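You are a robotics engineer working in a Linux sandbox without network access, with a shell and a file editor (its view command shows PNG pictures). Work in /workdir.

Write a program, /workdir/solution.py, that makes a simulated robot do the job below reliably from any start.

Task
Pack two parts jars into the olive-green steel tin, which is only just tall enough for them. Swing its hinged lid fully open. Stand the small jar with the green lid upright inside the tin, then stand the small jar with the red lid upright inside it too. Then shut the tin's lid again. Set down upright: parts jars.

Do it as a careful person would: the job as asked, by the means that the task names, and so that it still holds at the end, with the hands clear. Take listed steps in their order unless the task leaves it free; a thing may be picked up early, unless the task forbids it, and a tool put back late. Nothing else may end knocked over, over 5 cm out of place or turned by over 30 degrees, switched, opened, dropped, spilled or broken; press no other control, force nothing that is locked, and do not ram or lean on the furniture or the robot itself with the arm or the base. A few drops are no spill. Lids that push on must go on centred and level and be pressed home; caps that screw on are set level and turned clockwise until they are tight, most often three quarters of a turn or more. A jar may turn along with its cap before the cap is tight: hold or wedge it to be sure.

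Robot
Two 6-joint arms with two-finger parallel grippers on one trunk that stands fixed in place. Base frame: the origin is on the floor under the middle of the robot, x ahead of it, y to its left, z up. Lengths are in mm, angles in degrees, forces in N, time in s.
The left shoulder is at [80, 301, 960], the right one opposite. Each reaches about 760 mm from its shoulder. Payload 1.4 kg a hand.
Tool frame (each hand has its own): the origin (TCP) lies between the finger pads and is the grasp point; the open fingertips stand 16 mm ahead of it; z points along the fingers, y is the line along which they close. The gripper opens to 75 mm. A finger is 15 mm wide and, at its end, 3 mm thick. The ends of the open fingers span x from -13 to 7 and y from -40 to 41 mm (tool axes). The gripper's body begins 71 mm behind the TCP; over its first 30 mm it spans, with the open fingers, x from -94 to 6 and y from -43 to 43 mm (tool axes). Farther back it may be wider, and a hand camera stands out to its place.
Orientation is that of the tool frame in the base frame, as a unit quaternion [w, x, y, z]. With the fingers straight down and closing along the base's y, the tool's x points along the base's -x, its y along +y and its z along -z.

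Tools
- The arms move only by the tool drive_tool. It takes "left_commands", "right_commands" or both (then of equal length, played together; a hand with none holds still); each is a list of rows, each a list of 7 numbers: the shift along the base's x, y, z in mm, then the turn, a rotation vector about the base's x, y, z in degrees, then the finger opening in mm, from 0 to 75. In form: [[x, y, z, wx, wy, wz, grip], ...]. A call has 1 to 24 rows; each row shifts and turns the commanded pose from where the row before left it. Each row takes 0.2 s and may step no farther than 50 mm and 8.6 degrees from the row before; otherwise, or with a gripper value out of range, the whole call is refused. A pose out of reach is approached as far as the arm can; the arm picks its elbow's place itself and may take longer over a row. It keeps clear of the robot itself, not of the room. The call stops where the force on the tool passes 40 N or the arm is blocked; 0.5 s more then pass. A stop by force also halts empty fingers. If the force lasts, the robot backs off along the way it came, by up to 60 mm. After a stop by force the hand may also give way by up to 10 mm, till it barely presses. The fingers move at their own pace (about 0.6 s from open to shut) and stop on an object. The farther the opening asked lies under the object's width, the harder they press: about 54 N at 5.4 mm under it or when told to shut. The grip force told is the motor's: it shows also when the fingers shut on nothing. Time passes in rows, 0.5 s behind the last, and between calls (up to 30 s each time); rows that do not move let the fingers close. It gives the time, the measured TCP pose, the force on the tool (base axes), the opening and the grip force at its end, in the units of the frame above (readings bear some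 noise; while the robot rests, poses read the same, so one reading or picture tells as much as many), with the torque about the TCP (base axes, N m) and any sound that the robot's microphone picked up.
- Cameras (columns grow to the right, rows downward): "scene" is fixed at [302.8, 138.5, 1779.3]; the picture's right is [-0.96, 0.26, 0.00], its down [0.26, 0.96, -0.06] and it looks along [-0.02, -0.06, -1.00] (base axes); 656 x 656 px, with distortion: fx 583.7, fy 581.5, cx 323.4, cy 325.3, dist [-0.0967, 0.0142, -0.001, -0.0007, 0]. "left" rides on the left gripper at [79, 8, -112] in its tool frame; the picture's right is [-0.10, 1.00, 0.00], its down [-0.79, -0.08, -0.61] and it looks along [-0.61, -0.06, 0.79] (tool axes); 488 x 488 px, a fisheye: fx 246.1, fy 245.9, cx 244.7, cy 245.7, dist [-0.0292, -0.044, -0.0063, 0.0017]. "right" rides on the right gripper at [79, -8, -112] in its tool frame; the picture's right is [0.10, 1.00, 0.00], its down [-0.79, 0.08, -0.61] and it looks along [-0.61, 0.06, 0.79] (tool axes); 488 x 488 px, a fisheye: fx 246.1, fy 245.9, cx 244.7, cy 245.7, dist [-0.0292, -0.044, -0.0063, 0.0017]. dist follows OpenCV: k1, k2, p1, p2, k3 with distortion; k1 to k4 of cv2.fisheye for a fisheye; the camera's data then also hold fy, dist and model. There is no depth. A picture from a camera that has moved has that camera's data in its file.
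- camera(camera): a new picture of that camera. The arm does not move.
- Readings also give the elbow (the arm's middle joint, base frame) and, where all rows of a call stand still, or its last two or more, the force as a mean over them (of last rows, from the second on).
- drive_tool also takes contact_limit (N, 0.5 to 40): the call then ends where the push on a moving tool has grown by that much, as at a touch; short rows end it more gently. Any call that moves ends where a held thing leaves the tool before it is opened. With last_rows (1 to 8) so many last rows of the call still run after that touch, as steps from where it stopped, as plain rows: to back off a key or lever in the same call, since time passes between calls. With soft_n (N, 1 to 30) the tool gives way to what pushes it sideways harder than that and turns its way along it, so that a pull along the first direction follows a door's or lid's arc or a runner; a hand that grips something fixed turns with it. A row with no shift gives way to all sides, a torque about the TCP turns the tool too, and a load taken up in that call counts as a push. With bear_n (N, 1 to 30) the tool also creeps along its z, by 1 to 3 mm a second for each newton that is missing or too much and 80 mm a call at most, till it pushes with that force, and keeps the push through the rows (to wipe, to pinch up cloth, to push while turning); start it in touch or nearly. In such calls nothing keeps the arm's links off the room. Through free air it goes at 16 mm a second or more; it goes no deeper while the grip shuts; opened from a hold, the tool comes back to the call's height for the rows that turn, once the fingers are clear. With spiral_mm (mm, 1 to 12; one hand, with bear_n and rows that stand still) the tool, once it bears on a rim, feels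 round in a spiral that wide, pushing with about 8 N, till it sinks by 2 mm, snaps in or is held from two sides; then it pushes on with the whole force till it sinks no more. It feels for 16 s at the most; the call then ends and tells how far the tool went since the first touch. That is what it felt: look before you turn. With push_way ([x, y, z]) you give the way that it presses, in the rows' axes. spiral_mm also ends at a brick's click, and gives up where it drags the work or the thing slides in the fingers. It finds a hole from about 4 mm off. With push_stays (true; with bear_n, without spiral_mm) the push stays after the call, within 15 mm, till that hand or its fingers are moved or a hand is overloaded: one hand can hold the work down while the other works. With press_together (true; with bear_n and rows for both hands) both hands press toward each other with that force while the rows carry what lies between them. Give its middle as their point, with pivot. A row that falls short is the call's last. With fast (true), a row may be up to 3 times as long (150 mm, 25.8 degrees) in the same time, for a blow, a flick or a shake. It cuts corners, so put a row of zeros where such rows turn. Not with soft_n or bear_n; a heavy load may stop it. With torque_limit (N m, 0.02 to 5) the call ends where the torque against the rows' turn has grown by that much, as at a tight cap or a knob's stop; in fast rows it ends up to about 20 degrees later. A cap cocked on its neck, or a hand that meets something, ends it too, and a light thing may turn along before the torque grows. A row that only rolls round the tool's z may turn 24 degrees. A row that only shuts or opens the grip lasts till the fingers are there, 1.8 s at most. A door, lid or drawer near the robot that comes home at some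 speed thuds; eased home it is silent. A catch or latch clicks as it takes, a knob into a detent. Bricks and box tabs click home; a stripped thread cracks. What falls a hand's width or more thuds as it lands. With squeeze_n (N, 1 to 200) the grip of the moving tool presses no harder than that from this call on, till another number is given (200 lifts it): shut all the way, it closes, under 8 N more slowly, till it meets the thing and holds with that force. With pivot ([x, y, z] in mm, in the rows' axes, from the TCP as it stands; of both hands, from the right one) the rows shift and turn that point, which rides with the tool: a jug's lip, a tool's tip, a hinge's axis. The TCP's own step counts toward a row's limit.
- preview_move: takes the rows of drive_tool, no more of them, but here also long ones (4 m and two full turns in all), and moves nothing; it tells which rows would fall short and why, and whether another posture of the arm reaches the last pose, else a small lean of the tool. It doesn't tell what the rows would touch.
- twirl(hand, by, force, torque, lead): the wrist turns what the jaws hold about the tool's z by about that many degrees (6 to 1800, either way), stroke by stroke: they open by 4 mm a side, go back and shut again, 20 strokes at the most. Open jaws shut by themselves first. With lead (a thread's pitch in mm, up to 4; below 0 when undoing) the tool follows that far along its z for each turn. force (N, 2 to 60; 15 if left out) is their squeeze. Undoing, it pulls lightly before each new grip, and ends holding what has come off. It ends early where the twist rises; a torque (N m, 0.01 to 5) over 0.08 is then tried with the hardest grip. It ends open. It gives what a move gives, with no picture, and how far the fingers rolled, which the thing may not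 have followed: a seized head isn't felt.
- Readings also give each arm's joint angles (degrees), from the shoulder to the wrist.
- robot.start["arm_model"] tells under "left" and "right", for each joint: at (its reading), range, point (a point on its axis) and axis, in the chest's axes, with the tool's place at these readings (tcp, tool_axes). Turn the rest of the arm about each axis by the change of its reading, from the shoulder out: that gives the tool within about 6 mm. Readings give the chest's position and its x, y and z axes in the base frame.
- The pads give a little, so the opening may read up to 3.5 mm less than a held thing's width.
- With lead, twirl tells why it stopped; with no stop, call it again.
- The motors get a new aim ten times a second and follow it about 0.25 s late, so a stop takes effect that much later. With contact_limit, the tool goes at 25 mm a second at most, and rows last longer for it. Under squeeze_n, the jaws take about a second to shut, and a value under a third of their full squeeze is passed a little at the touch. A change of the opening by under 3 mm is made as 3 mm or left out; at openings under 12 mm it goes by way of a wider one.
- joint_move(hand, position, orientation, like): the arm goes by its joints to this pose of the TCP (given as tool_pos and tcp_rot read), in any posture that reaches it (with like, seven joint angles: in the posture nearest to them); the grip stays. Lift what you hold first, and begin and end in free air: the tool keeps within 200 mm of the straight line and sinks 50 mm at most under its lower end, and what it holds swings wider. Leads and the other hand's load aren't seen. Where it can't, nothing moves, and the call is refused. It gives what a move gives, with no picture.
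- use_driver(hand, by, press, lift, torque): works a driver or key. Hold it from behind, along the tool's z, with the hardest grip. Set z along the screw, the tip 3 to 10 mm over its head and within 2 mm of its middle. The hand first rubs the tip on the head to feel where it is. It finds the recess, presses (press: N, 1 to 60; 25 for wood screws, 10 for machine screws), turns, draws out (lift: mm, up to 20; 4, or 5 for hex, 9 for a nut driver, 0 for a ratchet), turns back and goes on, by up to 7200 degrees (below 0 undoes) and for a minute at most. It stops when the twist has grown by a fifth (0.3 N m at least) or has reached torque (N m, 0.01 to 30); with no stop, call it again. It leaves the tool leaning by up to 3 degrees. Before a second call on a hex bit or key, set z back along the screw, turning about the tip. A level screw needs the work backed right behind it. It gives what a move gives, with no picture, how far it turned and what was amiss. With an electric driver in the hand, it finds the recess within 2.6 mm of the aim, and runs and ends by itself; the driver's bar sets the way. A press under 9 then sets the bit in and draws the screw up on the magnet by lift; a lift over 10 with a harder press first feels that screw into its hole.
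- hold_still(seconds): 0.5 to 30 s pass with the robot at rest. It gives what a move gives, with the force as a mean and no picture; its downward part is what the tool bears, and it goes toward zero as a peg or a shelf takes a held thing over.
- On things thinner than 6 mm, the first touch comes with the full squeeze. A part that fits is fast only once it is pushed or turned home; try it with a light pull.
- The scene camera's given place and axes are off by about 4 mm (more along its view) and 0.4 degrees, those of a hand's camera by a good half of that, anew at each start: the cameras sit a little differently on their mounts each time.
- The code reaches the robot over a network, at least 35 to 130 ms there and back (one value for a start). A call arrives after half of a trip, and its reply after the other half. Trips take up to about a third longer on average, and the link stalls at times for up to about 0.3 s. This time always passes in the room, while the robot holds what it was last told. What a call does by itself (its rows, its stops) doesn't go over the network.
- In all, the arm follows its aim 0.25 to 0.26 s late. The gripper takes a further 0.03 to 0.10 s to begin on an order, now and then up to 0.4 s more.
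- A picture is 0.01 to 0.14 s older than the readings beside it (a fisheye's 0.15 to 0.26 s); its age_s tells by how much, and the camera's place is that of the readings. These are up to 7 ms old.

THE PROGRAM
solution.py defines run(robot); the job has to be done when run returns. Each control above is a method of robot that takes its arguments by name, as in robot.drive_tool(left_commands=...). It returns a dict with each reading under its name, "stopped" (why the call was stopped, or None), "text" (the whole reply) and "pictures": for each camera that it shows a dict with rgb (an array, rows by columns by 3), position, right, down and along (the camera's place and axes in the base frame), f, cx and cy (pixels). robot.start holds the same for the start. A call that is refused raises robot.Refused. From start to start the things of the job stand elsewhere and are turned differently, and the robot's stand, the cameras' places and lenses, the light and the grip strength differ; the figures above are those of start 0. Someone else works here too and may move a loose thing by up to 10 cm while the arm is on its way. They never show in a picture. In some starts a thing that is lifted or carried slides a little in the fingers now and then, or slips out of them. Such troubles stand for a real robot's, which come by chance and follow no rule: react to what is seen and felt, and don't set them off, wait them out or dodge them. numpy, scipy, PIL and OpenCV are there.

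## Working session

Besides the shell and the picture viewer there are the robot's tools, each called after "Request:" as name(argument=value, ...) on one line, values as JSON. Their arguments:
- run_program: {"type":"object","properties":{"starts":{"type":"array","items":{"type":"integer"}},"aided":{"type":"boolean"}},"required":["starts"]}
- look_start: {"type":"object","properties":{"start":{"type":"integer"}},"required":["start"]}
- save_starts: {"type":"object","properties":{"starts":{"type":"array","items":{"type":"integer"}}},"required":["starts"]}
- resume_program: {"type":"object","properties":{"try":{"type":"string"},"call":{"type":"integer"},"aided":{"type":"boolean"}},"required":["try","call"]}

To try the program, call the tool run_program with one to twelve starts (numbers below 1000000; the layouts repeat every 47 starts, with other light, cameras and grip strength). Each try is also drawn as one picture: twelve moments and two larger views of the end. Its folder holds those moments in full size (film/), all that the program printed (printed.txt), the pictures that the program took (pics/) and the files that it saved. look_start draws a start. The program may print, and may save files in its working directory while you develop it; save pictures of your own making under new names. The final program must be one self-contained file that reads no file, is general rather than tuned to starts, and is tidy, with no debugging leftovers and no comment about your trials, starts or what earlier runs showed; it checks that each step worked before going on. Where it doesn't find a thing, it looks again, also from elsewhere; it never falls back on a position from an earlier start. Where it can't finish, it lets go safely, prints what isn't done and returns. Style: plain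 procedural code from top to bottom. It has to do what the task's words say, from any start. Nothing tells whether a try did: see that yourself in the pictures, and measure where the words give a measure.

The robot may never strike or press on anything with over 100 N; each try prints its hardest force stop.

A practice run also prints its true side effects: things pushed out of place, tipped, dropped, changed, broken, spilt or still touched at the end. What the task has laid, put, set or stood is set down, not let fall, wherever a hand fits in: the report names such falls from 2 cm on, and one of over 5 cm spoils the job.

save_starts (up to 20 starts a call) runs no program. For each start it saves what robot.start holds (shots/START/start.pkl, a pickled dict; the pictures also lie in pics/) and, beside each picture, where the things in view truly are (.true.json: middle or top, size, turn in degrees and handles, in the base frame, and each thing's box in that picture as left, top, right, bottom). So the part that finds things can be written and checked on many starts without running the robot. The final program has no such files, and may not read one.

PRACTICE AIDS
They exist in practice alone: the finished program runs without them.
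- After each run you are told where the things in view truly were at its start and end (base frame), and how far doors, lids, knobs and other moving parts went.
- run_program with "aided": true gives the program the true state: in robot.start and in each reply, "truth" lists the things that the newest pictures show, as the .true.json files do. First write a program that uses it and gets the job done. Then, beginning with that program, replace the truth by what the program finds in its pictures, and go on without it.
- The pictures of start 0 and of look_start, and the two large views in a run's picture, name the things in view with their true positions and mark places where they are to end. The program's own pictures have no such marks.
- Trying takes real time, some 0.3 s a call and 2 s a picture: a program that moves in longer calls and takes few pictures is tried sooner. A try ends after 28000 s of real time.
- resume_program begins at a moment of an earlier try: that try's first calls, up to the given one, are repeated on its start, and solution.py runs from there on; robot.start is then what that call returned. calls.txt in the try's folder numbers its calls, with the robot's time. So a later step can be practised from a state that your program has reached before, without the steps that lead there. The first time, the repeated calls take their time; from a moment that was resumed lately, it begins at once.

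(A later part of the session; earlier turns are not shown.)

View /workdir/dev/h.png

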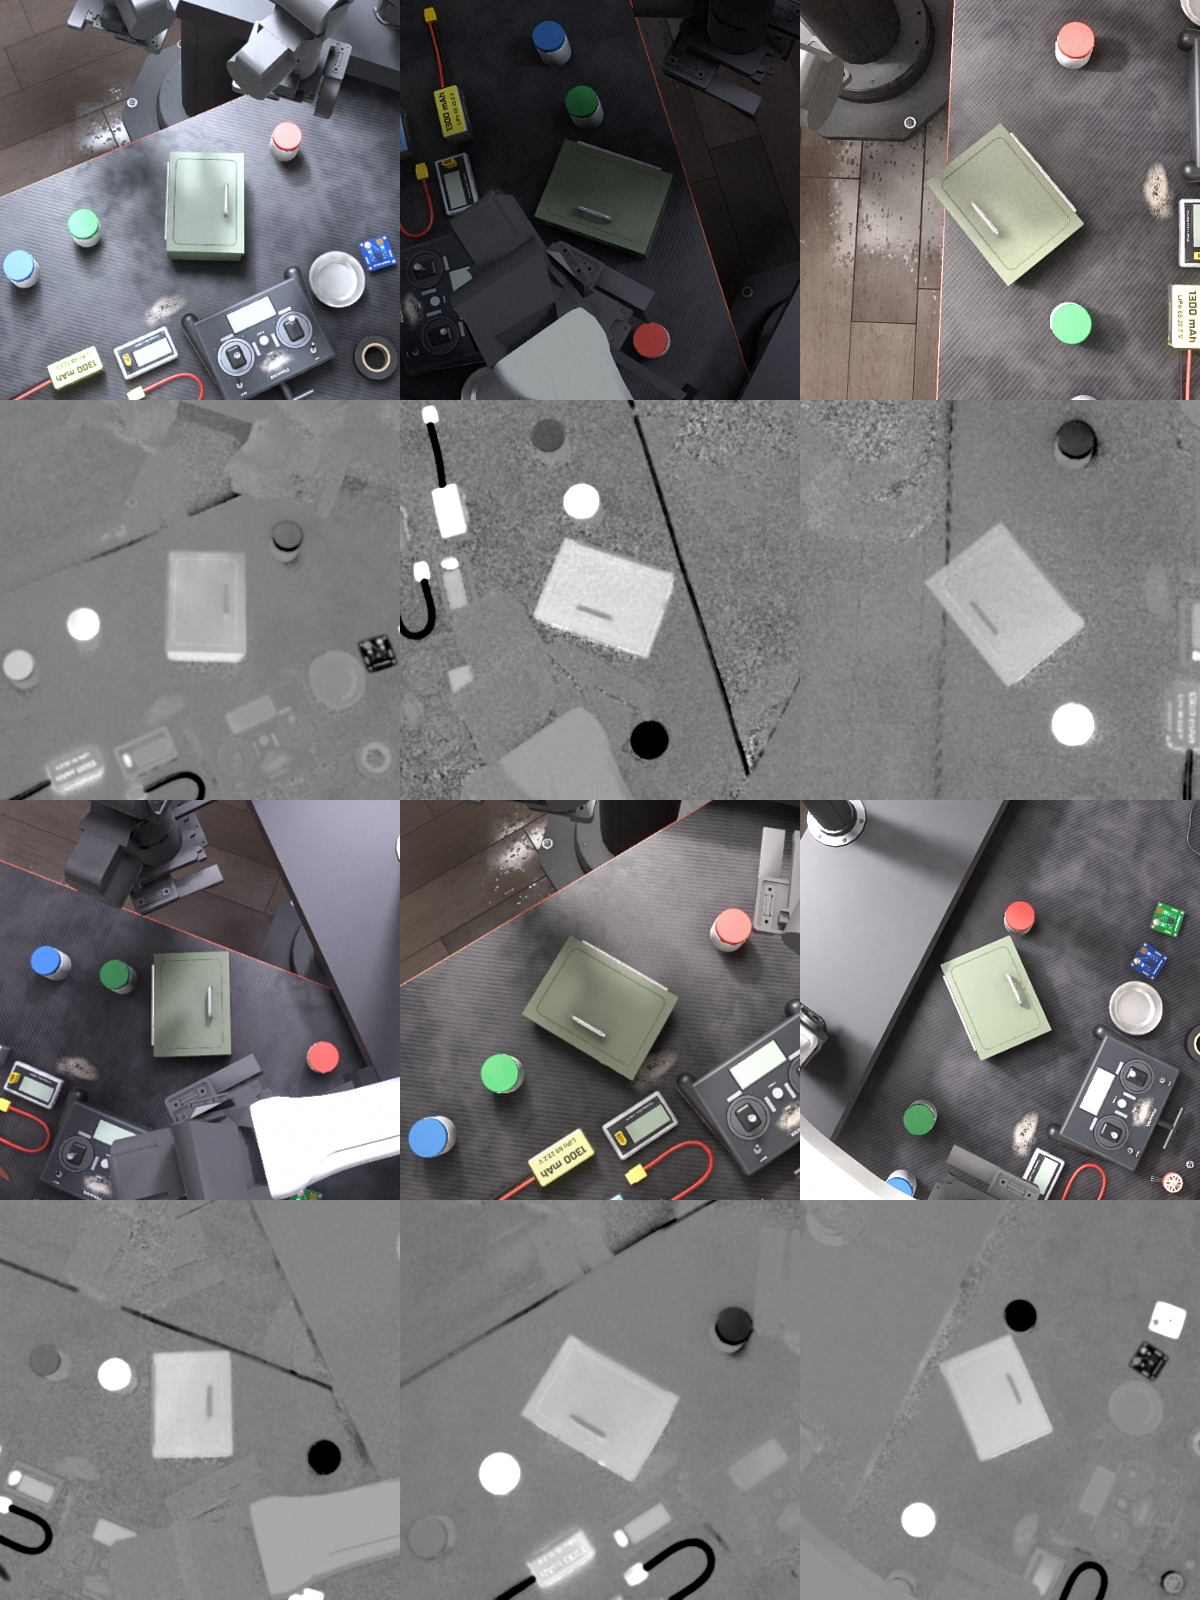

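```bash
cd /workdir; mkdir -p src; cat > src/a_geometry.py <<'E'
"""Open the olive tin, stand the green-lidded and the red-lidded jar in it, and shut it again.

Lengths are in mm. Poses are 4 x 4 matrices. The tin's frame stands on the bench under its middle,
with x along the hinge and y toward the hinge. A jar's frame lies in the middle of its lid's top.
"""
import cv2
import numpy as np
from scipy.spatial.transform import Rotation

BENCH = 750.0
TIN_HALF = np.array([75.0, 55.0, 31.0])
HINGE = np.array([0.0, 57.0, 63.0])
LID_MIDDLE = np.array([0.0, -57.0, -3.2])   # seen from the hinge, with the lid shut
LID_HALF = np.array([76.8, 56.8, 4.0])
BAR = np.array([0.0, -87.0, 21.0])          # the handle's bar, seen from the hinge
BAR_HALF = 22.0
LID_OPEN = 100.0
JAR_RADIUS = 23.0
JAR_HEIGHT = 58.0
CAP_RADIUS = 22.5
CAP_HEIGHT = 11.0

HANDS = ("left", "right")
ARM_BASE = {"left": np.array([60.0, 300.0, 960.0]), "right": np.array([60.0, -300.0, 960.0])}
UP = np.array([0.0, 0.0, 1.0])


# ---------------------------------------------------------------- poses

def turn(vector):
    """Rotation matrices from rotation vectors in degrees."""
    vector = np.asarray(vector, float)
    flat = Rotation.from_rotvec(np.radians(vector.reshape(-1, 3))).as_matrix()
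    return flat.reshape(vector.shape[:-1] + (3, 3))


def turn_about(axis, degrees):
    return turn(np.asarray(degrees, float)[..., None] * np.asarray(axis, float))


def turn_vector(rot):
    rot = np.asarray(rot)
    return np.degrees(Rotation.from_matrix(rot.reshape(-1, 3, 3)).as_rotvec()).reshape(rot.shape[:-1])


def make_pose(place, rot=np.eye(3)):
    place, rot = np.asarray(place, float), np.asarray(rot, float)
    pose = np.zeros(np.broadcast_shapes(place.shape[:-1], rot.shape[:-2]) + (4, 4))
    pose[..., :3, :3] = rot
    pose[..., :3, 3] = place
    pose[..., 3, 3] = 1.0
    return pose


def shifted(pose, shift):
    return make_pose(pose[..., :3, 3] + shift, pose[..., :3, :3])


def apply(pose, points):
    return np.asarray(points, float) @ np.swapaxes(pose[..., :3, :3], -1, -2) + pose[..., None, :3, 3]


def into(pose, points):
    return (points - pose[:3, 3]) @ pose[:3, :3]


def unit(vector):
    return vector / (np.linalg.norm(vector, axis=-1, keepdims=True) + 1e-9)


def yaw_of(pose):
    return np.degrees(np.arctan2(pose[..., 1, 0], pose[..., 0, 0]))


def lid_frame(tin, angle):
    """The frame at the hinge that swings with the lid."""
    return tin @ make_pose(HINGE, turn_about([-1, 0, 0], angle))


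def tin_boxes(tin, angle):
    return [(tin @ make_pose([0, 0, TIN_HALF[2]]), TIN_HALF),
            (lid_frame(tin, angle) @ make_pose(LID_MIDDLE), LID_HALF)]


# ---------------------------------------------------------------- the arm's shape

def solve_arm(hand, poses):
    """Joint angles, spare reach, and the elbow and wrist points for tool poses."""
    x, z = poses[..., :3, 0], poses[..., :3, 2]
    lower_wrist = poses[..., :3, 3] - 44.0 * x - 166.3 * z
    arm = lower_wrist - ARM_BASE[hand]
    swing = np.arctan2(arm[..., 1], arm[..., 0])
    out = np.stack([np.cos(swing), np.sin(swing), 0 * swing], -1)
    pitch = np.arctan2((z * out).sum(-1), z[..., 2]) % (2 * np.pi)
    far = np.hypot(arm[..., 0], arm[..., 1]) - 20.0 - 74.0 * np.sin(pitch)
    high = arm[..., 2] - 74.0 * np.cos(pitch)
    upper, fore, crank = 264.0, np.hypot(245.0, 60.0), np.arctan2(60.0, 245.0)
    span = np.hypot(far, high)
    bend = np.arccos(np.clip((span ** 2 - upper ** 2 - fore ** 2) / (2 * upper * fore), -1, 1))
    shoulder = np.arctan2(far, high) - np.arctan2(fore * np.sin(bend), upper + fore * np.cos(bend))
    side = np.arcsin(np.clip((z * np.cross(UP, out)).sum(-1), -1, 1))
    x_unrolled = np.cos(pitch)[..., None] * out - np.sin(pitch)[..., None] * UP
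    roll = np.arctan2((x * np.cross(z, x_unrolled)).sum(-1), (x * x_unrolled).sum(-1))
    joints = np.degrees(np.stack([swing, shoulder, bend + crank, pitch - shoulder - bend - crank, side, roll], -1))
    elbow = ARM_BASE[hand] + (20.0 + upper * np.sin(shoulder))[..., None] * out + (upper * np.cos(shoulder))[..., None] * UP
    upper_wrist = ARM_BASE[hand] + (20.0 + far)[..., None] * out + high[..., None] * UP
    return joints, upper + fore - span, elbow, upper_wrist, lower_wrist - 70.0 * x_unrolled


def finger_balls(opening):
    """Balls (x, y, z, radius) in the tool frame that fill both wedge-shaped fingers."""
    balls = []
    for z in (14, 9, 3, -4, -12, -21, -31, -42, -53):
        radius = 1.5 + (16 - z) * 0.135
        back = np.interp(-z, [-16, 0, 20, 40, 58], [-8, -22, -43, -72, -97])
        count = int(np.ceil((7 - back - 2 * radius) / (5 + radius))) + 1
        for x in np.linspace(back + radius, 7 - radius, count):
            balls += [(x, sign * (opening / 2 + radius), z, radius) for sign in (-1, 1)]
    return np.array(balls)


def hand_balls(hand, opening):
    """Balls in the tool frame that fill the fingers, the gripper's body and the camera on its stalk."""
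    wide = opening / 2 + 16
    side = 8.0 if hand == "left" else -8.0
    balls = [(x, y, -65, 9) for x in np.linspace(-89, 0, 7) for y in (-wide, wide)]
    balls += [(x, y, -77, 14) for x in (-82, -44, -6) for y in (-31, -10, 10, 31)]
    balls += [(-44, 0, z, 31) for z in (-110, -140, -170)]
    balls += [(x, side * x / 85, -130 + x / 10, 8) for x in range(0, 75, 12)]
    balls += [(86, side, -121, 18)]
    return np.vstack([finger_balls(opening), balls])


def arm_balls(hand, poses):
    """Balls in the base frame that fill the wrist, the forearm and the upper arm."""
    _, _, elbow, wrist, motor = solve_arm(hand, poses)
    centres = [motor] + [wrist + (elbow - wrist) * s for s in np.linspace(0, 1, 7)]
    centres += [elbow + (ARM_BASE[hand] - elbow) * s for s in (0.25, 0.5, 0.75)]
    return np.stack(centres, -2), np.array([42.0] + [48.0] * 10)


def body_balls(hand, poses, opening):
    balls = hand_balls(hand, opening)
    centres, radii = arm_balls(hand, poses)
    return np.concatenate([apply(poses, balls[:, :3]), centres], -2), np.concatenate([balls[:, 3], radii])

E
cat > src/b_vision.py <<'E'

# ---------------------------------------------------------------- pictures

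def project(view, points):
    """Pixel places of base-frame points; points behind the camera land far outside the picture."""
    local = (points - view["position"]) @ view["axes"]
    k = view["dist"]
    if view["model"] == "fisheye":
        off_axis = np.hypot(local[..., 0], local[..., 1]) + 1e-9
        angle = np.arctan2(off_axis, local[..., 2])
        a2 = np.minimum(angle, 1.25) ** 2
        scale = angle * (1 + a2 * (k[0] + a2 * (k[1] + a2 * (k[2] + a2 * k[3])))) / off_axis
        u, v = local[..., 0] * scale, local[..., 1] * scale
    else:
        depth = np.maximum(local[..., 2], 1.0)
        x, y = local[..., 0] / depth, local[..., 1] / depth
        r2 = np.minimum(x * x + y * y, 1.5)
        scale = 1 + r2 * (k[0] + r2 * (k[1] + r2 * k[4]))
        u = x * scale + 2 * k[2] * x * y + k[3] * (r2 + 2 * x * x)
        v = y * scale + k[2] * (r2 + 2 * y * y) + 2 * k[3] * x * y
    return np.clip(np.stack([view["f"] * u + view["cx"], view["fy"] * v + view["cy"]], -1), -5000, 5000)


def sample(image, pixels):
    flat = pixels.reshape(-1, 2).astype(np.float32)
    padded = np.zeros((-(-max(len(flat), 1) // 1000) * 1000, 2), np.float32)
    padded[:len(flat)] = flat
    values = cv2.remap(image, padded.reshape(-1, 1000, 2), None, cv2.INTER_LINEAR, borderMode=cv2.BORDER_CONSTANT)
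    return values.reshape(-1)[:len(flat)].reshape(pixels.shape[:-1])


def hide_balls(view, centres, radii):
    """Mark the parts of the picture that these balls cover as unseen."""
    distances = np.linalg.norm(centres - view["position"], axis=1)
    for pixel, distance, radius in zip(project(view, centres), distances, radii):
        if distance > radius + 25:
            size = view["f"] * radius / distance * 1.15 + 5
            cv2.circle(view["seen"], (int(pixel[0]), int(pixel[1])), int(size), 0.0, -1)


def make_view(picture, arms):
    """A picture with its camera, its colour maps, and a mask of what the arms leave to be seen."""
    view = {key: picture[key] for key in ("f", "cx", "cy")}
    view["fy"] = picture.get("fy", picture["f"])
    view["model"] = picture.get("model", "radial")
    view["dist"] = np.append(np.asarray(picture.get("dist", []), float), np.zeros(5))
    view["position"] = np.asarray(picture["position"], float)
    left, _, right = np.linalg.svd(np.array([picture["right"], picture["down"], picture["along"]], float).T)
    view["axes"] = left @ right
    rgb = cv2.GaussianBlur(np.asarray(picture["rgb"], np.float32), (0, 0), 0.8)
    rows, columns = np.indices(rgb.shape[:2])
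    view["seen"] = np.ones(rgb.shape[:2], np.float32)
    if view["model"] == "fisheye":
        view["seen"][np.hypot(columns - view["cx"], rows - view["cy"]) > 0.48 * rgb.shape[0]] = 0.0

    # Most of the room is grey, which gives the white balance.
    total = rgb.sum(2) + 1.0
    usable = (view["seen"] > 0) & (total > 60) & (rgb.max(2) < 245)
    shares = (rgb / total[..., None])[usable]
    shares = shares[shares[:, 1] < np.quantile(shares[:, 1], 0.2) + 0.014]
    rgb = rgb / (3 * np.median(shares, 0))
    red, green, blue = rgb[..., 0], rgb[..., 1], rgb[..., 2]
    view["light"] = rgb.sum(2) + 25.0
    view["green"] = np.maximum(green - np.maximum(red, blue), 0)
    view["red"] = np.maximum(red - np.maximum(green, blue), 0)
    vivid = np.maximum((green - red) / view["light"] - 0.09, (red - blue) / view["light"] - 0.15)
    view["olive"] = np.maximum(2 * green - red - blue, 0) * np.clip(1 - vivid / 0.04, 0, 1)
    for colour, full in (("olive", 0.07), ("green", 0.1), ("red", 0.1)):
        view[colour + " share"] = np.minimum(view[colour] / view["light"] / full, 1.0).astype(np.float32)
    for hand, (pose, opening) in arms.items():
        hide_balls(view, *body_balls(hand, pose, opening))
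    return view


def ray_meets_box(eye, points, box, half):
    start, way = into(box, eye), (points - eye) @ box[:3, :3] + 1e-9
    near, far = (-half - start) / way, (half - start) / way
    enter, leave = np.minimum(near, far).max(-1), np.maximum(near, far).min(-1)
    return (enter < leave) & (leave > 0), enter


def tin_outline(eye, tin, angle):
    """Points on the tin's outline as seen from the eye: place, outward way, way along, and 1 on the lid."""
    boxes = tin_boxes(tin, angle)
    parts = []
    for index, (box, half) in enumerate(boxes):
        local = into(box, eye)
        for along in range(3):
            a, b = (along + 1) % 3, (along + 2) % 3
            for sign_a in (-1, 1):
                for sign_b in (-1, 1):
                    if (sign_a * local[a] > half[a]) == (sign_b * local[b] > half[b]):
                        continue
                    count = max(1, int(half[along] / 2.5))
                    points = np.zeros((count, 3))
                    points[:, along] = ((np.arange(count) + 0.5) / count * 2 - 1) * max(half[along] - 3, 0)
                    points[:, a], points[:, b] = sign_a * half[a], sign_b * half[b]
                    points = apply(box, points)
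                    other, other_half = boxes[1 - index]
                    points = points[~ray_meets_box(eye, points, other, other_half + 0.3)[0]]
                    outward = sign_a * box[:3, a] + sign_b * box[:3, b]
                    parts.append(np.hstack([points, np.tile([*outward, *box[:3, along], index], (len(points), 1))]))
    parts = np.vstack(parts)
    return parts[:, :3], parts[:, 3:6], parts[:, 6:9], parts[:, 9]


def cap_outline(eye, jar, _=0.0):
    """The same for a jar's lid: the far half of its near rim and the near half of its far rim."""
    local = into(jar, eye)
    around = np.linspace(0, 2 * np.pi, 60, endpoint=False)
    ring = np.stack([np.cos(around), np.sin(around), 0 * around], 1)
    facing = ring @ local > CAP_RADIUS
    top_seen = local[2] > 0
    lower = facing if top_seen else ~facing if local[2] < -CAP_HEIGHT else facing
    points = ring * CAP_RADIUS - np.outer(lower, UP) * CAP_HEIGHT
    outward = ring + np.outer(1 - 2.0 * lower, UP)
    rot = jar[:3, :3]
    return apply(jar, points), outward @ rot.T, np.cross(UP, ring) @ rot.T, np.zeros(len(ring))


def outline_pixels(view, points, outward, along):
    pixels = project(view, points)
    tangent = unit(project(view, points + along) - pixels)
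    normal = np.stack([-tangent[:, 1], tangent[:, 0]], 1)
    normal *= np.sign(((project(view, points + outward) - pixels) * normal).sum(1))[:, None]
    return pixels, normal


def search_bench(view, colour, outline, guess, span, yaws, angles=(0.0,)):
    """The best match of an outline over places around the guess: its score, pose and lid angle."""
    pixel_size = np.linalg.norm(guess[:3, 3] - view["position"]) / view["f"]
    step = max(span / 8, 3.0)
    reach = max(step / pixel_size, 2.5)
    image = cv2.GaussianBlur(view[colour + " share"], (0, 0), reach / 2)
    ticks = np.arange(-span, span + 0.1, step)
    shifts = np.array([(x, y, 0.0) for x in ticks for y in ticks])
    best = (-1.0, guess, angles[0])
    for angle in angles:
        for yaw in yaws:
            pose = make_pose(guess[:3, 3], turn_about(UP, yaw) @ guess[:3, :3])
            points, outward, along, _ = (part[::2] for part in outline(view["position"], pose, angle))
            normal = outline_pixels(view, points, outward, along)[1] * reach
            pixels = project(view, points + shifts[:, None])
            seen = sample(view["seen"], pixels)
            contrast = (sample(image, pixels - normal) - sample(image, pixels + normal)) * seen
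            scores = contrast.sum(1) / np.maximum(seen.sum(1), 0.6 * len(points))
            if scores.max() > best[0]:
                best = (scores.max(), shifted(pose, shifts[scores.argmax()]), angle)
    return best


def fit_outline(view, colour, outline, pose, angle, loose, reaches=(12, 9, 6, 4, 3, 3)):
    """Pull an outline onto the colour's edges.

    loose tells how far the shift (3), the turn (3) and the lid's angle may stray from the guess.
    Returns the pose, the angle, the share of the seen outline that lies on an edge, and the share seen.
    """
    loose = np.maximum(np.asarray(loose, float), 1e-3)
    moved = np.zeros(7)
    matched = seen_share = 0.0
    for reach in reaches:
        points, outward, along, on_lid = outline(view["position"], pose, angle)
        pixels, normal = outline_pixels(view, points, outward, along)
        offsets = np.arange(-reach - 1.5, reach + 1.6, 0.5)
        lines = pixels[:, None] + offsets[:, None] * normal[:, None]
        seen = sample(view["seen"], lines[:, len(offsets) // 2 - 6:len(offsets) // 2 + 7]).min(1) > 0.5
        seen_share = seen.mean()
        if seen.sum() < 12:
            return pose, angle, 0.0, seen_share
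        share = sample(view[colour + " share"], lines)
        strength = sample(view[colour].astype(np.float32), lines)
        drop = (share[:, :-6] - share[:, 6:]) * (sample(view["seen"], lines[:, 3:-3]) > 0.5)
        places = offsets[3:-3]
        peak = (drop * (1 - 0.4 * (places / reach) ** 2)).argmax(1)
        found = seen & (drop[np.arange(len(peak)), peak] > 0.3 * max(np.quantile(drop.max(1)[seen], 0.7), 0.15))
        slope = np.maximum(strength[:, 2:-4] - strength[:, 4:-2], 0) ** 2 * (np.abs(places - places[peak][:, None]) <= 2.0)
        error = (slope * places).sum(1) / (slope.sum(1) + 1e-9)
        found &= slope.sum(1) > 0

        hinge = lid_frame(pose, angle)
        motions = [np.tile(axis, (len(points), 1)) for axis in np.eye(3)]
        motions += [np.cross(np.radians(axis), points - pose[:3, 3]) for axis in np.eye(3)]
        motions += [np.cross(-np.radians(hinge[:3, 0]), points - hinge[:3, 3]) * on_lid[:, None]]
        effect = np.stack([((project(view, points + 0.1 * m) - pixels) * normal).sum(1) * 10 for m in motions], 1)
        change = np.zeros(7)
        for width in (reach, reach / 2, reach / 3, reach / 4):
            weight = found / (1 + ((error - effect @ change) / max(width, 0.7)) ** 2) ** 2 / 4.0
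            change = np.linalg.solve((effect.T * weight) @ effect + np.diag(loose ** -2),
                                     (effect.T * weight) @ error - moved / loose ** 2)
        moved += change
        pose = make_pose(pose[:3, 3] + change[:3], turn(change[3:6]) @ pose[:3, :3])
        angle += change[6]
        matched = (found & (np.abs(error - effect @ change) < 1.5)).sum() / seen.sum()
    return pose, angle, matched, seen_share

E
cat > dev/vt.py <<'E'
import sys,pickle,json,glob,time
exec(open('/workdir/src/a_geometry.py').read());exec(open('/workdir/src/b_vision.py').read())
np.set_printoptions(precision=1,suppress=True,linewidth=170)
def rpose(r,h):
    w,x,y,z=r[h+'_tcp_rot'];return make_pose(r[h+'_tool_pos'],Rotation.from_quat([x,y,z,w]).as_matrix())
def arms_of(r): return {h:(rpose(r,h),r[h+'_width']) for h in HANDS}
def true_tin(things):
    L=[t for t in things if t['name']=='battery tin lid'][0]
    B=[t for t in things if t['name']=='steel battery tin' and 'centre' in t]
    ax=-unit(np.array(L['axis']));yaw=np.degrees(np.arctan2(ax[1],ax[0]))
    R=turn_about(UP,yaw);c=np.array(L['pivot'])-R@HINGE
    if B: c=(c+np.array(B[0]['centre']))/2
    c[2]=750
    return make_pose(c,R),L['now']
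def draw(view,rgb,items,sc=2):
    im=cv2.resize(rgb,None,fx=sc,fy=sc,interpolation=cv2.INTER_CUBIC).copy()
    m=cv2.resize(view['seen'],None,fx=sc,fy=sc)<0.5;im[m]=(im[m]*0.6+np.array([0,0,60])).astype(np.uint8)
    for pts,col in items:
        for u,v in project(view,pts): cv2.circle(im,(int(round((u+.5)*sc-.5)),int(round((v+.5)*sc-.5))),1,col,-1)
    return im
def barpts(tin,a): return apply(lid_frame(tin,a),[BAR+[x,0,0] for x in (-22,-11,0,11,22)])
E
cat > dev/t4.py <<'E'
exec(open('dev/vt.py').read())
ims=[];data=[]
for f in sorted(glob.glob('runs/00[345]_start33/snap*.pkl')):
    d=pickle.load(open(f,'rb'))
    try: T,a=true_tin(d['truth'])
    except Exception: continue
    v=make_view(d['pic'],arms_of(d['r']));t0=time.time()
    s,T1,_=search_bench(v,'olive',tin_outline,T,32,(-6,0,6),(a,))
    sc=d['cam']=='scene'
    T2,a2,m,se=fit_outline(v,'olive',tin_outline,T1,a,[15,15,1 if sc else 10,.3 if sc else 4,.3 if sc else 4,5,0.1])
    E=T2@np.linalg.inv(T);tp=rpose(d['r'],'left' if sc else d['cam'])[:3,3]
    print(f[5:8],f[-7:-4],d['cam'],a,f'{s:.2f} {m:.2f} {se:.2f}','tcp err',apply(E,[tp])[0]-tp,'rot',turn_vector(E[:3,:3]),f'{time.time()-t0:.2f}', np.array(d['r'][('left' if sc else d['cam'])+'_joint angles']))
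    if not sc: ims.append(draw(v,d['pic']['rgb'],[(tin_outline(v['position'],T2,a2)[0],(255,0,255)),(barpts(T2,a2),(255,0,0))],1.5))
sel=[ims[i] for i in (0,3,10,18,-8,-4)]
cv2.imwrite('dev/h.png',np.vstack([np.hstack(sel[:3]),np.hstack(sel[3:])])[:,:,::-1])
E
python3 dev/t4.py
```

```text
003 001 left -0.0 0.70 1.00 0.99 tcp err [-0.9 -3.5  2.6] rot [1.1 0.  2.9] 0.02 [33.6 34.   0.  57.9 87.5 90.1 36.3]
003 002 left -0.0 0.73 1.00 0.90 tcp err [-1.5 -2.7  1.7] rot [ 0.9 -0.5  3. ] 0.02 [33.6 33.7  0.  72.7 73.5 90.1 36.4]
003 003 left -0.0 0.74 0.98 0.88 tcp err [-1.4 -2.8  1.2] rot [ 1.2 -0.3  3.1] 0.02 [33.6 34.2  0.  81.4 63.2 90.1 36.4]
003 004 scene -0.0 0.32 1.00 0.19 tcp err [5.3 1.  0. ] rot [0.  0.  0.5] 0.02 [33.7 34.2  0.  81.5 63.2 90.1 36.4]
003 005 left -0.0 0.74 0.93 0.74 tcp err [-0.1 -2.8  1.5] rot [ 1.3 -0.2  3.1] 0.02 [33.6 36.3  0.  85.  57.8 90.  36.4]
003 006 left -0.0 0.72 0.97 0.83 tcp err [ 0.6 -2.3  1.5] rot [1.1 0.2 3.1] 0.02 [33.6 36.3  0.  85.7 57.3 90.  36.4]
003 007 scene -0.0 0.52 1.00 0.32 tcp err [4.9 1.  0. ] rot [0.  0.  0.6] 0.02 [32.6 34.1  0.  85.  61.7 90.  35.5]
003 008 left -0.0 0.71 0.98 0.84 tcp err [ 1.5 -1.8  1.8] rot [1.4 0.4 3.1] 0.02 [32.6 34.1  0.  85.  61.7 90.  35.5]
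003 009 scene -0.0 0.69 1.00 0.47 tcp err [4.6 1.  0. ] rot [-0.   0.   0.7] 0.02 [29.2 29.3  0.  85.3 65.3 90.1 32.2]
003 010 left -0.0 0.68 0.97 0.87 tcp err [ 0.1 -2.6  3. ] rot [1.8 0.1 3.3] 0.02 [29.2 29.3  0.  85.3 65.3 90.1 32.2]
003 011 scene -0.0 0.71 1.00 0.49 tcp err [4.6 1.  0. ] rot [-0.   0.   0.7] 0.02 [29.2 28.3  0.  74.  78.6 90.1 32.1]
003 012 left -0.0 0.67 1.00 0.83 tcp err [ 0.1 -1.3  2.5] rot [1.2 0.1 3.1] 0.02 [29.2 28.3  0.  74.  78.6 90.1 32.1]
004 001 left -0.0 0.64 1.00 0.93 tcp err [-3.2 -0.8  2.7] rot [-0.1 -1.   3. ] 0.02 [35.1 41.3  0.  61.  77.5 90.  38.3]
004 002 left -0.0 0.69 1.00 0.89 tcp err [-0.8 -0.7  2.6] rot [-0.4 -0.3  3. ] 0.02 [35.1 41.9  0.  72.1 66.  90.  38.4]
004 003 scene -0.0 0.31 1.00 0.13 tcp err [6.6 2.4 0. ] rot [ 0.  -0.   2.9] 0.02 [35.1 41.9  0.  72.1 66.  90.  38.4]
004 004 left -0.0 0.66 0.97 0.75 tcp err [-0.1 -1.   2.5] rot [-0.5 -0.   3. ] 0.02 [35.1 43.3  0.  76.4 59.6 90.  38.4]
004 005 left -0.0 0.68 1.00 0.72 tcp err [-1.  -2.   1.2] rot [ 1.5 -0.2  2.5] 0.02 [35.  43.8  0.  76.7 59.1 89.7 38.5]
004 006 scene 15.5 0.34 1.00 0.14 tcp err [ 4.   0.9 -0. ] rot [0. 0. 0.] 0.02 [33.9 41.8  0.  74.6 64.  89.8 37.5]
004 007 left 15.5 0.62 0.99 0.75 tcp err [-0.8  0.7  3.7] rot [0.1 0.  2.7] 0.02 [33.9 41.8  0.  74.6 64.  89.8 37.5]
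004 008 scene 41.2 0.57 1.00 0.33 tcp err [4.3 2.  0. ] rot [ 0.  0. -0.] 0.02 [31.  36.6  0.  76.3 67.3 89.7 34.2]
004 009 left 41.2 0.59 1.00 0.75 tcp err [-1.3 -0.3  3.5] rot [ 1.2 -0.2  2.8] 0.01 [31.  36.6  0.  76.3 67.3 89.7 34.2]
004 010 scene 38.1 0.56 1.00 0.33 tcp err [4.2 2.  0. ] rot [ 0.  0. -0.] 0.02 [31.  36.6  0.  76.3 67.4 89.7 34.2]
004 011 scene -0.0 0.64 1.00 0.37 tcp err [4.2 1.5 0. ] rot [0.  0.  0.2] 0.02 [31.  36.3  0.  76.4 67.8 89.9 34.2]
004 012 scene -0.0 0.69 1.00 0.36 tcp err [4.1 1.5 0. ] rot [0.  0.  0.2] 0.02 [31.  35.9  0.  68.8 76.5 89.9 34.2]
004 013 left -0.0 0.64 0.98 0.85 tcp err [-4.   0.7  3. ] rot [ 0.7 -1.3  2.8] 0.02 [31.  35.9  0.  68.8 76.5 89.9 34.2]
005 001 left -0.0 0.62 0.94 0.78 tcp err [-1.1 -1.9  2.6] rot [-0.2 -0.1  2.9] 0.02 [35.3 44.4  0.  75.6 60.  90.1 35.6]
005 002 left 0.1 0.68 0.96 0.77 tcp err [-1.2 -2.7  1.3] rot [ 1.6 -0.2  2.9] 0.02 [35.3 44.4  0.  75.6 59.9 89.7 36. ]
005 003 left 57.4 0.72 0.97 0.79 tcp err [-0.1  2.   3.7] rot [-0.8  1.1  3.4] 0.02 [22.1 26.   0.  92.  53.6 74.2 24. ]
005 004 left 51.6 0.72 0.96 0.80 tcp err [-0.3  1.9  3. ] rot [-1.1  1.1  3.4] 0.02 [22.  25.9  0.  92.2 53.7 73.7 23.6]
005 005 left 62.9 0.57 0.86 0.78 tcp err [-0.5  4.8  5.5] rot [-3.5  1.2  3.5] 0.02 [19.7 24.   0.  94.5 52.8 70.9 21.8]
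005 006 left 57.5 0.55 0.90 0.78 tcp err [-0.3  2.6  2. ] rot [-3.   1.2  3.5] 0.02 [19.7 24.   0.  94.5 53.1 70.9 21.8]
005 007 left 68.8 0.52 0.95 0.80 tcp err [ 0.3 -1.   2.3] rot [1.9 1.5 3.1] 0.02 [17.5 22.6  0.  96.5 52.1 68.6 19.9]
005 008 left 65.0 0.53 0.96 0.79 tcp err [0.2 0.4 3.2] rot [1.2 1.5 3.1] 0.02 [17.6 22.7  0.  96.4 52.8 68.9 19.5]
005 009 left 74.9 0.53 0.97 0.79 tcp err [ 0.4 -0.3  2.2] rot [1.9 1.7 2.9] 0.02 [15.6 22.   0.  97.8 52.1 66.7 17.8]
005 010 left 75.0 0.54 0.99 0.76 tcp err [0.4 0.4 2.9] rot [1.4 1.7 3.1] 0.02 [15.3 21.8  0.  98.6 51.7 66.7 17.6]
005 011 left 82.5 0.55 1.00 0.76 tcp err [ 0.3 -0.3  2.8] rot [1.8 1.7 2.7] 0.02 [ 13.3  21.2   0.  100.   50.9  64.7  15.8]
005 012 left 82.5 0.56 0.99 0.76 tcp err [0.1 0.3 3.1] rot [1.4 1.8 2.9] 0.02 [ 13.3  21.2   0.  100.1  50.9  64.8  15.9]
005 013 left 89.0 0.55 1.00 0.74 tcp err [ 0.7 -0.8  2.1] rot [2.  1.9 2.6] 0.02 [ 11.2  21.    0.  101.1  50.7  63.1  13.6]
005 014 left 89.0 0.58 0.99 0.73 tcp err [0.2 1.  3.5] rot [1.2 1.9 2.7] 0.02 [ 11.2  21.    0.  101.5  50.4  63.1  13.6]
005 015 left 97.8 0.58 0.92 0.72 tcp err [-2.1 -2.2  1.8] rot [2.3 1.5 3. ] 0.02 [  8.3  20.8   0.  103.3  49.3  60.7  10.9]
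005 016 left 97.9 0.60 0.96 0.72 tcp err [-0.6  1.3  4. ] rot [1.3 2.1 2.9] 0.02 [  8.4  20.8   0.  103.3  49.5  60.8  10.5]
005 017 left 100.0 0.58 0.83 0.77 tcp err [-11.2   7.7   9.5] rot [ 0.  -0.5  2.9] 0.02 [ 4.8 18.6  0.  97.9 59.9 60.8  6.2]
005 018 scene 100.0 0.69 0.99 1.00 tcp err [ 5.7  3.  -0. ] rot [-0.1 -0.  -0.6] 0.02 [ 4.8 18.6  0.  97.9 59.9 60.8  6.2]
005 019 left 100.0 0.66 0.96 0.92 tcp err [-2.7  0.8  7.5] rot [1.5 1.  2.8] 0.02 [ -6.7  -5.9   0.  104.5  71.1  88.4  -6.7]
005 020 scene 100.0 0.69 0.99 1.00 tcp err [ 6.3  3.7 -0.4] rot [-0.1 -0.  -0.5] 0.03 [ -6.7  -5.9   0.  104.5  71.1  88.4  -6.7]
005 021 right 100.0 0.86 0.98 0.75 tcp err [ 2.8  5.5 -0.7] rot [ 0.1 -0.9  4.7] 0.02 [ 41.1  29.    0.   76.8  56.7  71.7 -45.6]
005 022 scene 100.0 0.71 1.00 0.79 tcp err [ 7.3  4.4 -0.3] rot [-0.1 -0.  -0.7] 0.02 [ -6.7  -5.9   0.  104.5  71.1  88.4  -6.7]
005 023 right 100.0 0.73 1.00 0.49 tcp err [2.5 7.1 0.1] rot [-1.1 -0.1  4.7] 0.02 [ 47.7  47.2   0.   54.3  70.8  82.9 -42. ]
005 024 scene 100.0 0.73 1.00 0.53 tcp err [ 2.6  3.3 -0.2] rot [-0.1  0.   0.3] 0.02 [ -6.8  -5.9   0.  104.6  71.1  88.4  -6.7]
005 025 right 100.0 0.77 0.92 0.81 tcp err [ 4.4 -3.4  1.5] rot [ 1.  -0.1  4.5] 0.02 [48.4 47.   0.  54.6 70.1 94.3 27.9]
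005 026 scene 100.0 0.66 1.00 0.43 tcp err [ 3.5  3.7 -0. ] rot [-0.   0.   0.2] 0.02 [ -6.8  -5.9   0.  104.6  71.1  88.4  -6.7]
005 027 right 100.0 0.73 0.99 0.81 tcp err [ 5.2 -2.8 -0.7] rot [-0.6  1.1  4.4] 0.02 [44.1 62.2  0.  28.8 87.7 90.1 43.6]
005 028 scene 100.0 0.67 0.91 0.52 tcp err [5.3 4.3 0. ] rot [-0.   0.  -0.2] 0.02 [ -6.8  -5.9   0.  104.6  71.1  88.4  -6.7]
005 029 right 100.0 0.78 0.93 0.87 tcp err [ 4.9 -0.4  0.3] rot [ 0.3 -0.8  4.6] 0.02 [47.6 38.7  0.  69.4 52.7 91.6  3. ]
005 030 scene 100.0 0.75 1.00 0.51 tcp err [ 2.3  3.3 -0.3] rot [-0.1  0.   0.4] 0.02 [ -6.8  -5.9   0.  104.6  71.1  88.4  -6.7]
005 031 right 100.0 0.69 0.92 0.81 tcp err [ 7.5  2.  -2.2] rot [-1.6 -1.   3.9] 0.02 [ 53.2   3.7   0.  131.3   5.8  95.2   6.4]
005 032 scene 100.0 0.70 0.99 0.85 tcp err [ 8.7  4.7 -0.2] rot [-0.1 -0.  -1. ] 0.02 [ -6.8  -5.9   0.  104.6  71.2  88.4  -6.7]
```

View /workdir/dev/h.png

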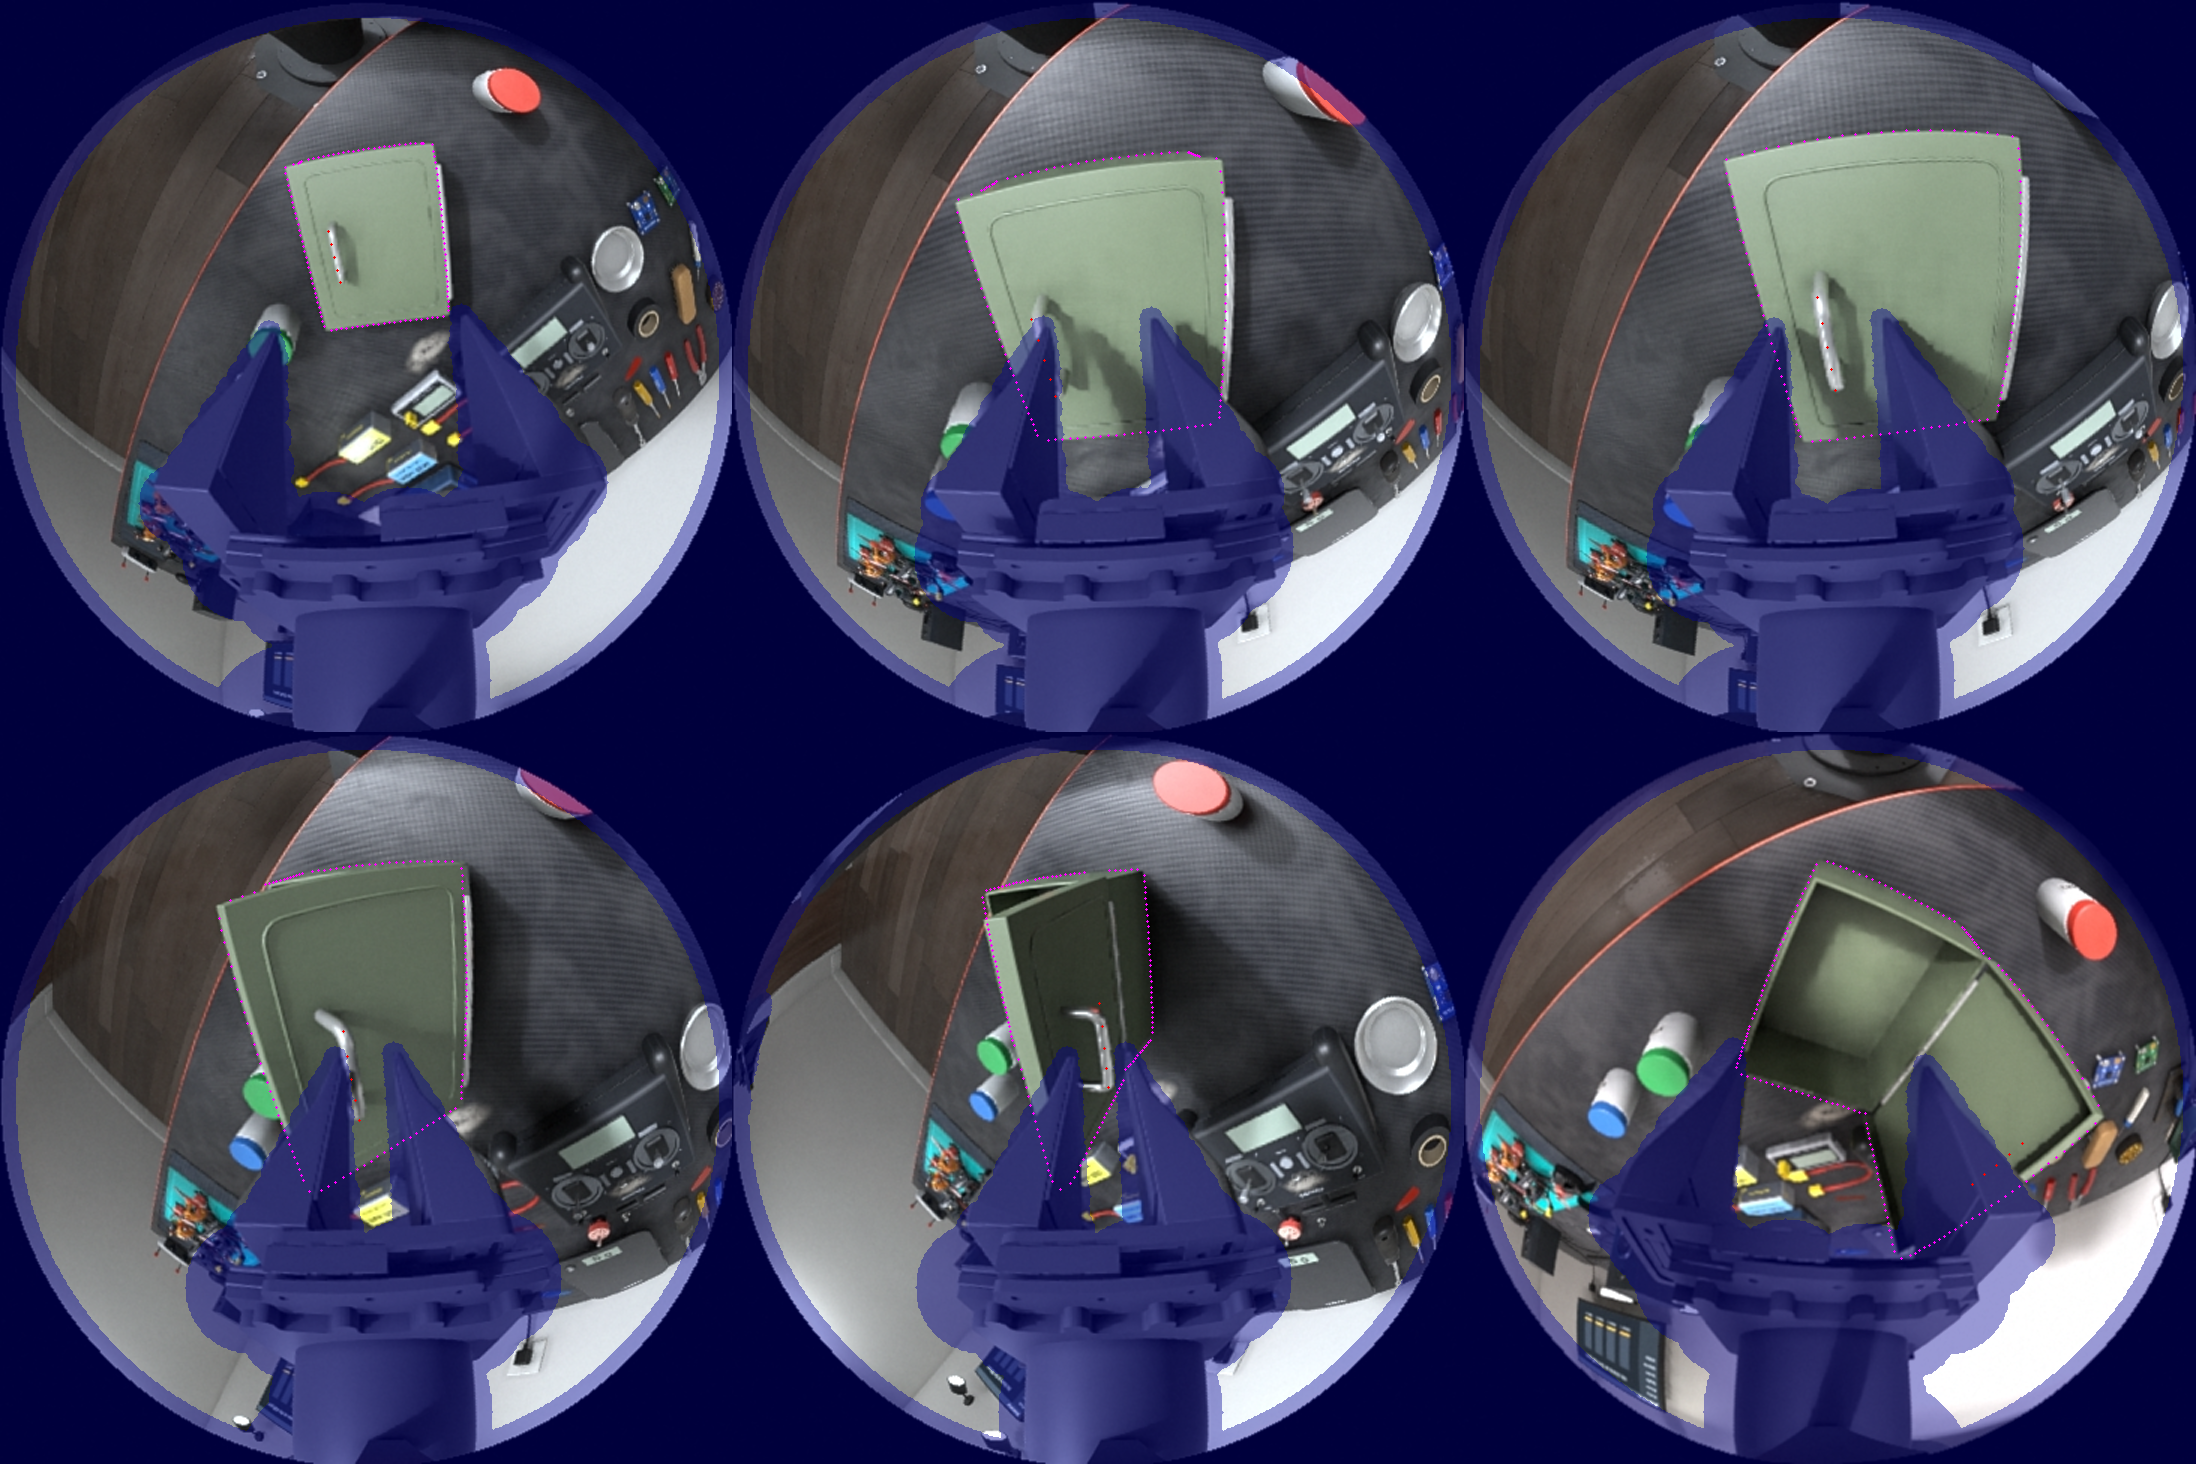

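```bash
cd /workdir; python3 - <<'E'
s=open('src/b_vision.py').read()
s=s.replace('''    parts = np.vstack(parts)
    return parts[:, :3]''','''    parts = np.vstack(parts + [handle_outline(eye, tin, angle)])
    return parts[:, :3]''')
s=s.replace('''def tin_outline(eye, tin, angle):''','''def handle_outline(eye, tin, angle):
    """Both edges of the handle's bar and posts, where they stand before the olive paint."""
    lid = lid_frame(tin, angle)
    on_bar = [BAR + [x, 0, 0] for x in np.linspace(6 - BAR_HALF, BAR_HALF - 6, 8)]
    on_posts = [BAR + [x, 0, z] for x in (-BAR_HALF, BAR_HALF) for z in (-15, -11, -7)]
    centres = apply(lid, on_bar + on_posts)
    along = np.array([lid[:3, 0]] * len(on_bar) + [lid[:3, 2]] * len(on_posts))
    across = np.cross(along, unit(centres - eye))
    shown = np.linalg.norm(across, axis=1) > 0.4
    centres, along, across = centres[shown], along[shown], unit(across[shown])
    parts = []
    for side in (across, -across):
        hits = [ray_meets_box(eye, centres + 3 * BAR_RADIUS * side, *box) for box in tin_boxes(tin, angle)]
        backed = np.any([hit for hit, _ in hits], 0) & ~np.any([hit & (at < 1) for hit, at in hits], 0)
        parts.append(np.hstack([centres + BAR_RADIUS * side, -side, along, np.ones((len(side), 1))])[backed])
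    return np.vstack(parts)


def tin_outline(eye, tin, angle):''')
open('src/b_vision.py','w').write(s)
s=open('src/a_geometry.py').read()
s=s.replace("BAR_HALF = 22.0\n","BAR_HALF = 21.0\nBAR_RADIUS = 3.0\n")
open('src/a_geometry.py','w').write(s)
E
cat > dev/t5.py <<'E'
exec(open('dev/vt.py').read().replace("open('/workdir/src/b_vision.py').read()","open('/workdir/src/b_vision.py').read().replace('    return pose, angle, matched, seen_share','    global RES;RES=np.minimum(np.abs(error-effect@change),1.5)[found]\\n    return pose, angle, matched, seen_share')"))
data=[]
for f in sorted(glob.glob('runs/00[345]_start33/snap*.pkl')):
    d=pickle.load(open(f,'rb'))
    if d['cam']=='scene': continue
    T,a=true_tin(d['truth']);v=make_view(d['pic'],arms_of(d['r']))
    s,T1,_=search_bench(v,'olive',tin_outline,T,32,(-6,0,6),(a,))
    T2,a2,m,se=fit_outline(v,'olive',tin_outline,T1,a,[15,15,10,4,4,5,0.1]);data.append((v,T2,a,T,d))
def setp(x):
    global LID_MIDDLE,LID_HALF,BAR,BAR_HALF,BAR_RADIUS
    LID_HALF=np.array([x[0],(x[1]-x[2])/2,(x[3]+x[4])/2]);LID_MIDDLE=np.array([0,-(x[1]+x[2])/2,(x[3]-x[4])/2]);BAR=np.array([0,-x[5],x[6]]);BAR_HALF=x[7];BAR_RADIUS=x[8]
def cost(x):
    setp(x);r=[]
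    for v,T2,a,T,d in data:
        fit_outline(v,'olive',tin_outline,T2,a,[15,15,10,4,4,5,0.1],(4,3));r.append(RES)
    return np.sqrt((np.concatenate(r)**2).mean())
x=np.array([76.8,113.8,0.2,0.8,7.2,87,21,21,3]);c=cost(x);print(c)
for st in (1,1,.5,.5,.25):
    for i in range(9):
        for sg in (1,-1):
            y=x.copy();y[i]+=sg*st;cy=cost(y)
            if cy<c: x,c=y,cy;break
    print(x,c)
setp(x)
for v,T2,a,T,d in data[::2]:
    T2,a2,m,se=fit_outline(v,'olive',tin_outline,T2,a,[15,15,10,4,4,5,0.1])
    E=T2@np.linalg.inv(T);tp=rpose(d['r'],d['cam'])[:3,3]
    print(d['cam'],a,f'{m:.2f} {se:.2f}','tcp err',apply(E,[tp])[0]-tp,'rot',turn_vector(E[:3,:3]))
E
python3 dev/t5.py
```

```text
0.5588791190558342
[ 77.8 114.8   0.2   1.8   8.2  86.   22.   22.    3. ] 0.4741156441405262
[ 77.8 113.8   0.2   1.8   8.2  86.   22.   22.    3. ] 0.46864176083687237
[ 77.8 114.3   0.2   1.8   8.2  86.   22.   22.    3. ] 0.4618691206667141
[ 77.8 114.3   0.2   1.8   8.2  86.   22.   22.    3. ] 0.4618691206667141
[ 77.8 114.3   0.5   1.8   8.2  86.2  22.   22.    2.8] 0.4551856757139667
left -0.0 0.98 0.99 tcp err [ 0.7 -0.2  0.2] rot [0.2 0.4 2.8]
left -0.0 0.94 0.89 tcp err [ 0.4 -1.6 -0.5] rot [0.6 0.5 2.9]
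left -0.0 0.97 0.79 tcp err [ 1.5 -1.4  0.1] rot [0.7 0.6 3. ]
left -0.0 0.91 0.89 tcp err [ 1.1 -0.8  0.3] rot [0.9 0.3 3.2]
left -0.0 1.00 0.94 tcp err [-0.2 -1.6  0.4] rot [0.5 0.1 2.8]
left -0.0 0.92 0.80 tcp err [ 1.2 -1.6  0. ] rot [0.9 0.3 3. ]
left 15.5 0.96 0.66 tcp err [0.7 0.8 1.8] rot [0.4 0.6 2.7]
left -0.0 0.95 0.88 tcp err [-0.7  1.4  1.2] rot [ 0.5 -0.3  2.7]
left 0.1 0.97 0.66 tcp err [ 0.2 -1.8  0.2] rot [1.1 0.4 2.9]
left 51.6 0.97 0.74 tcp err [1.5 0.5 0.9] rot [-0.6  1.6  3. ]
left 57.5 0.90 0.74 tcp err [ 1.5  0.8 -0.5] rot [-2.4  1.7  3.1]
left 65.0 0.98 0.74 tcp err [ 1.3 -0.4  1.2] rot [1.4 1.9 3. ]
left 75.0 0.98 0.73 tcp err [ 1.6 -0.1  1.2] rot [1.4 2.1 3. ]
left 82.5 0.96 0.73 tcp err [ 1.3 -0.4  1.1] rot [1.4 2.2 2.8]
left 89.0 0.98 0.73 tcp err [ 1.6 -0.1  1.3] rot [1.4 2.2 2.5]
left 97.9 0.97 0.72 tcp err [0.7 0.3 2. ] rot [1.3 2.3 2.6]
left 100.0 0.97 0.92 tcp err [-0.3  0.1  4.8] rot [1.4 1.1 2.5]
right 100.0 1.00 0.48 tcp err [2.3 7.6 0.1] rot [-1.3 -0.1  4.7]
right 100.0 1.00 0.80 tcp err [ 6.2 -3.9 -2. ] rot [0.  1.4 4.4]
right 100.0 0.93 0.80 tcp err [ 7.6  2.8 -2.1] rot [-2.1 -1.1  3.9]
```

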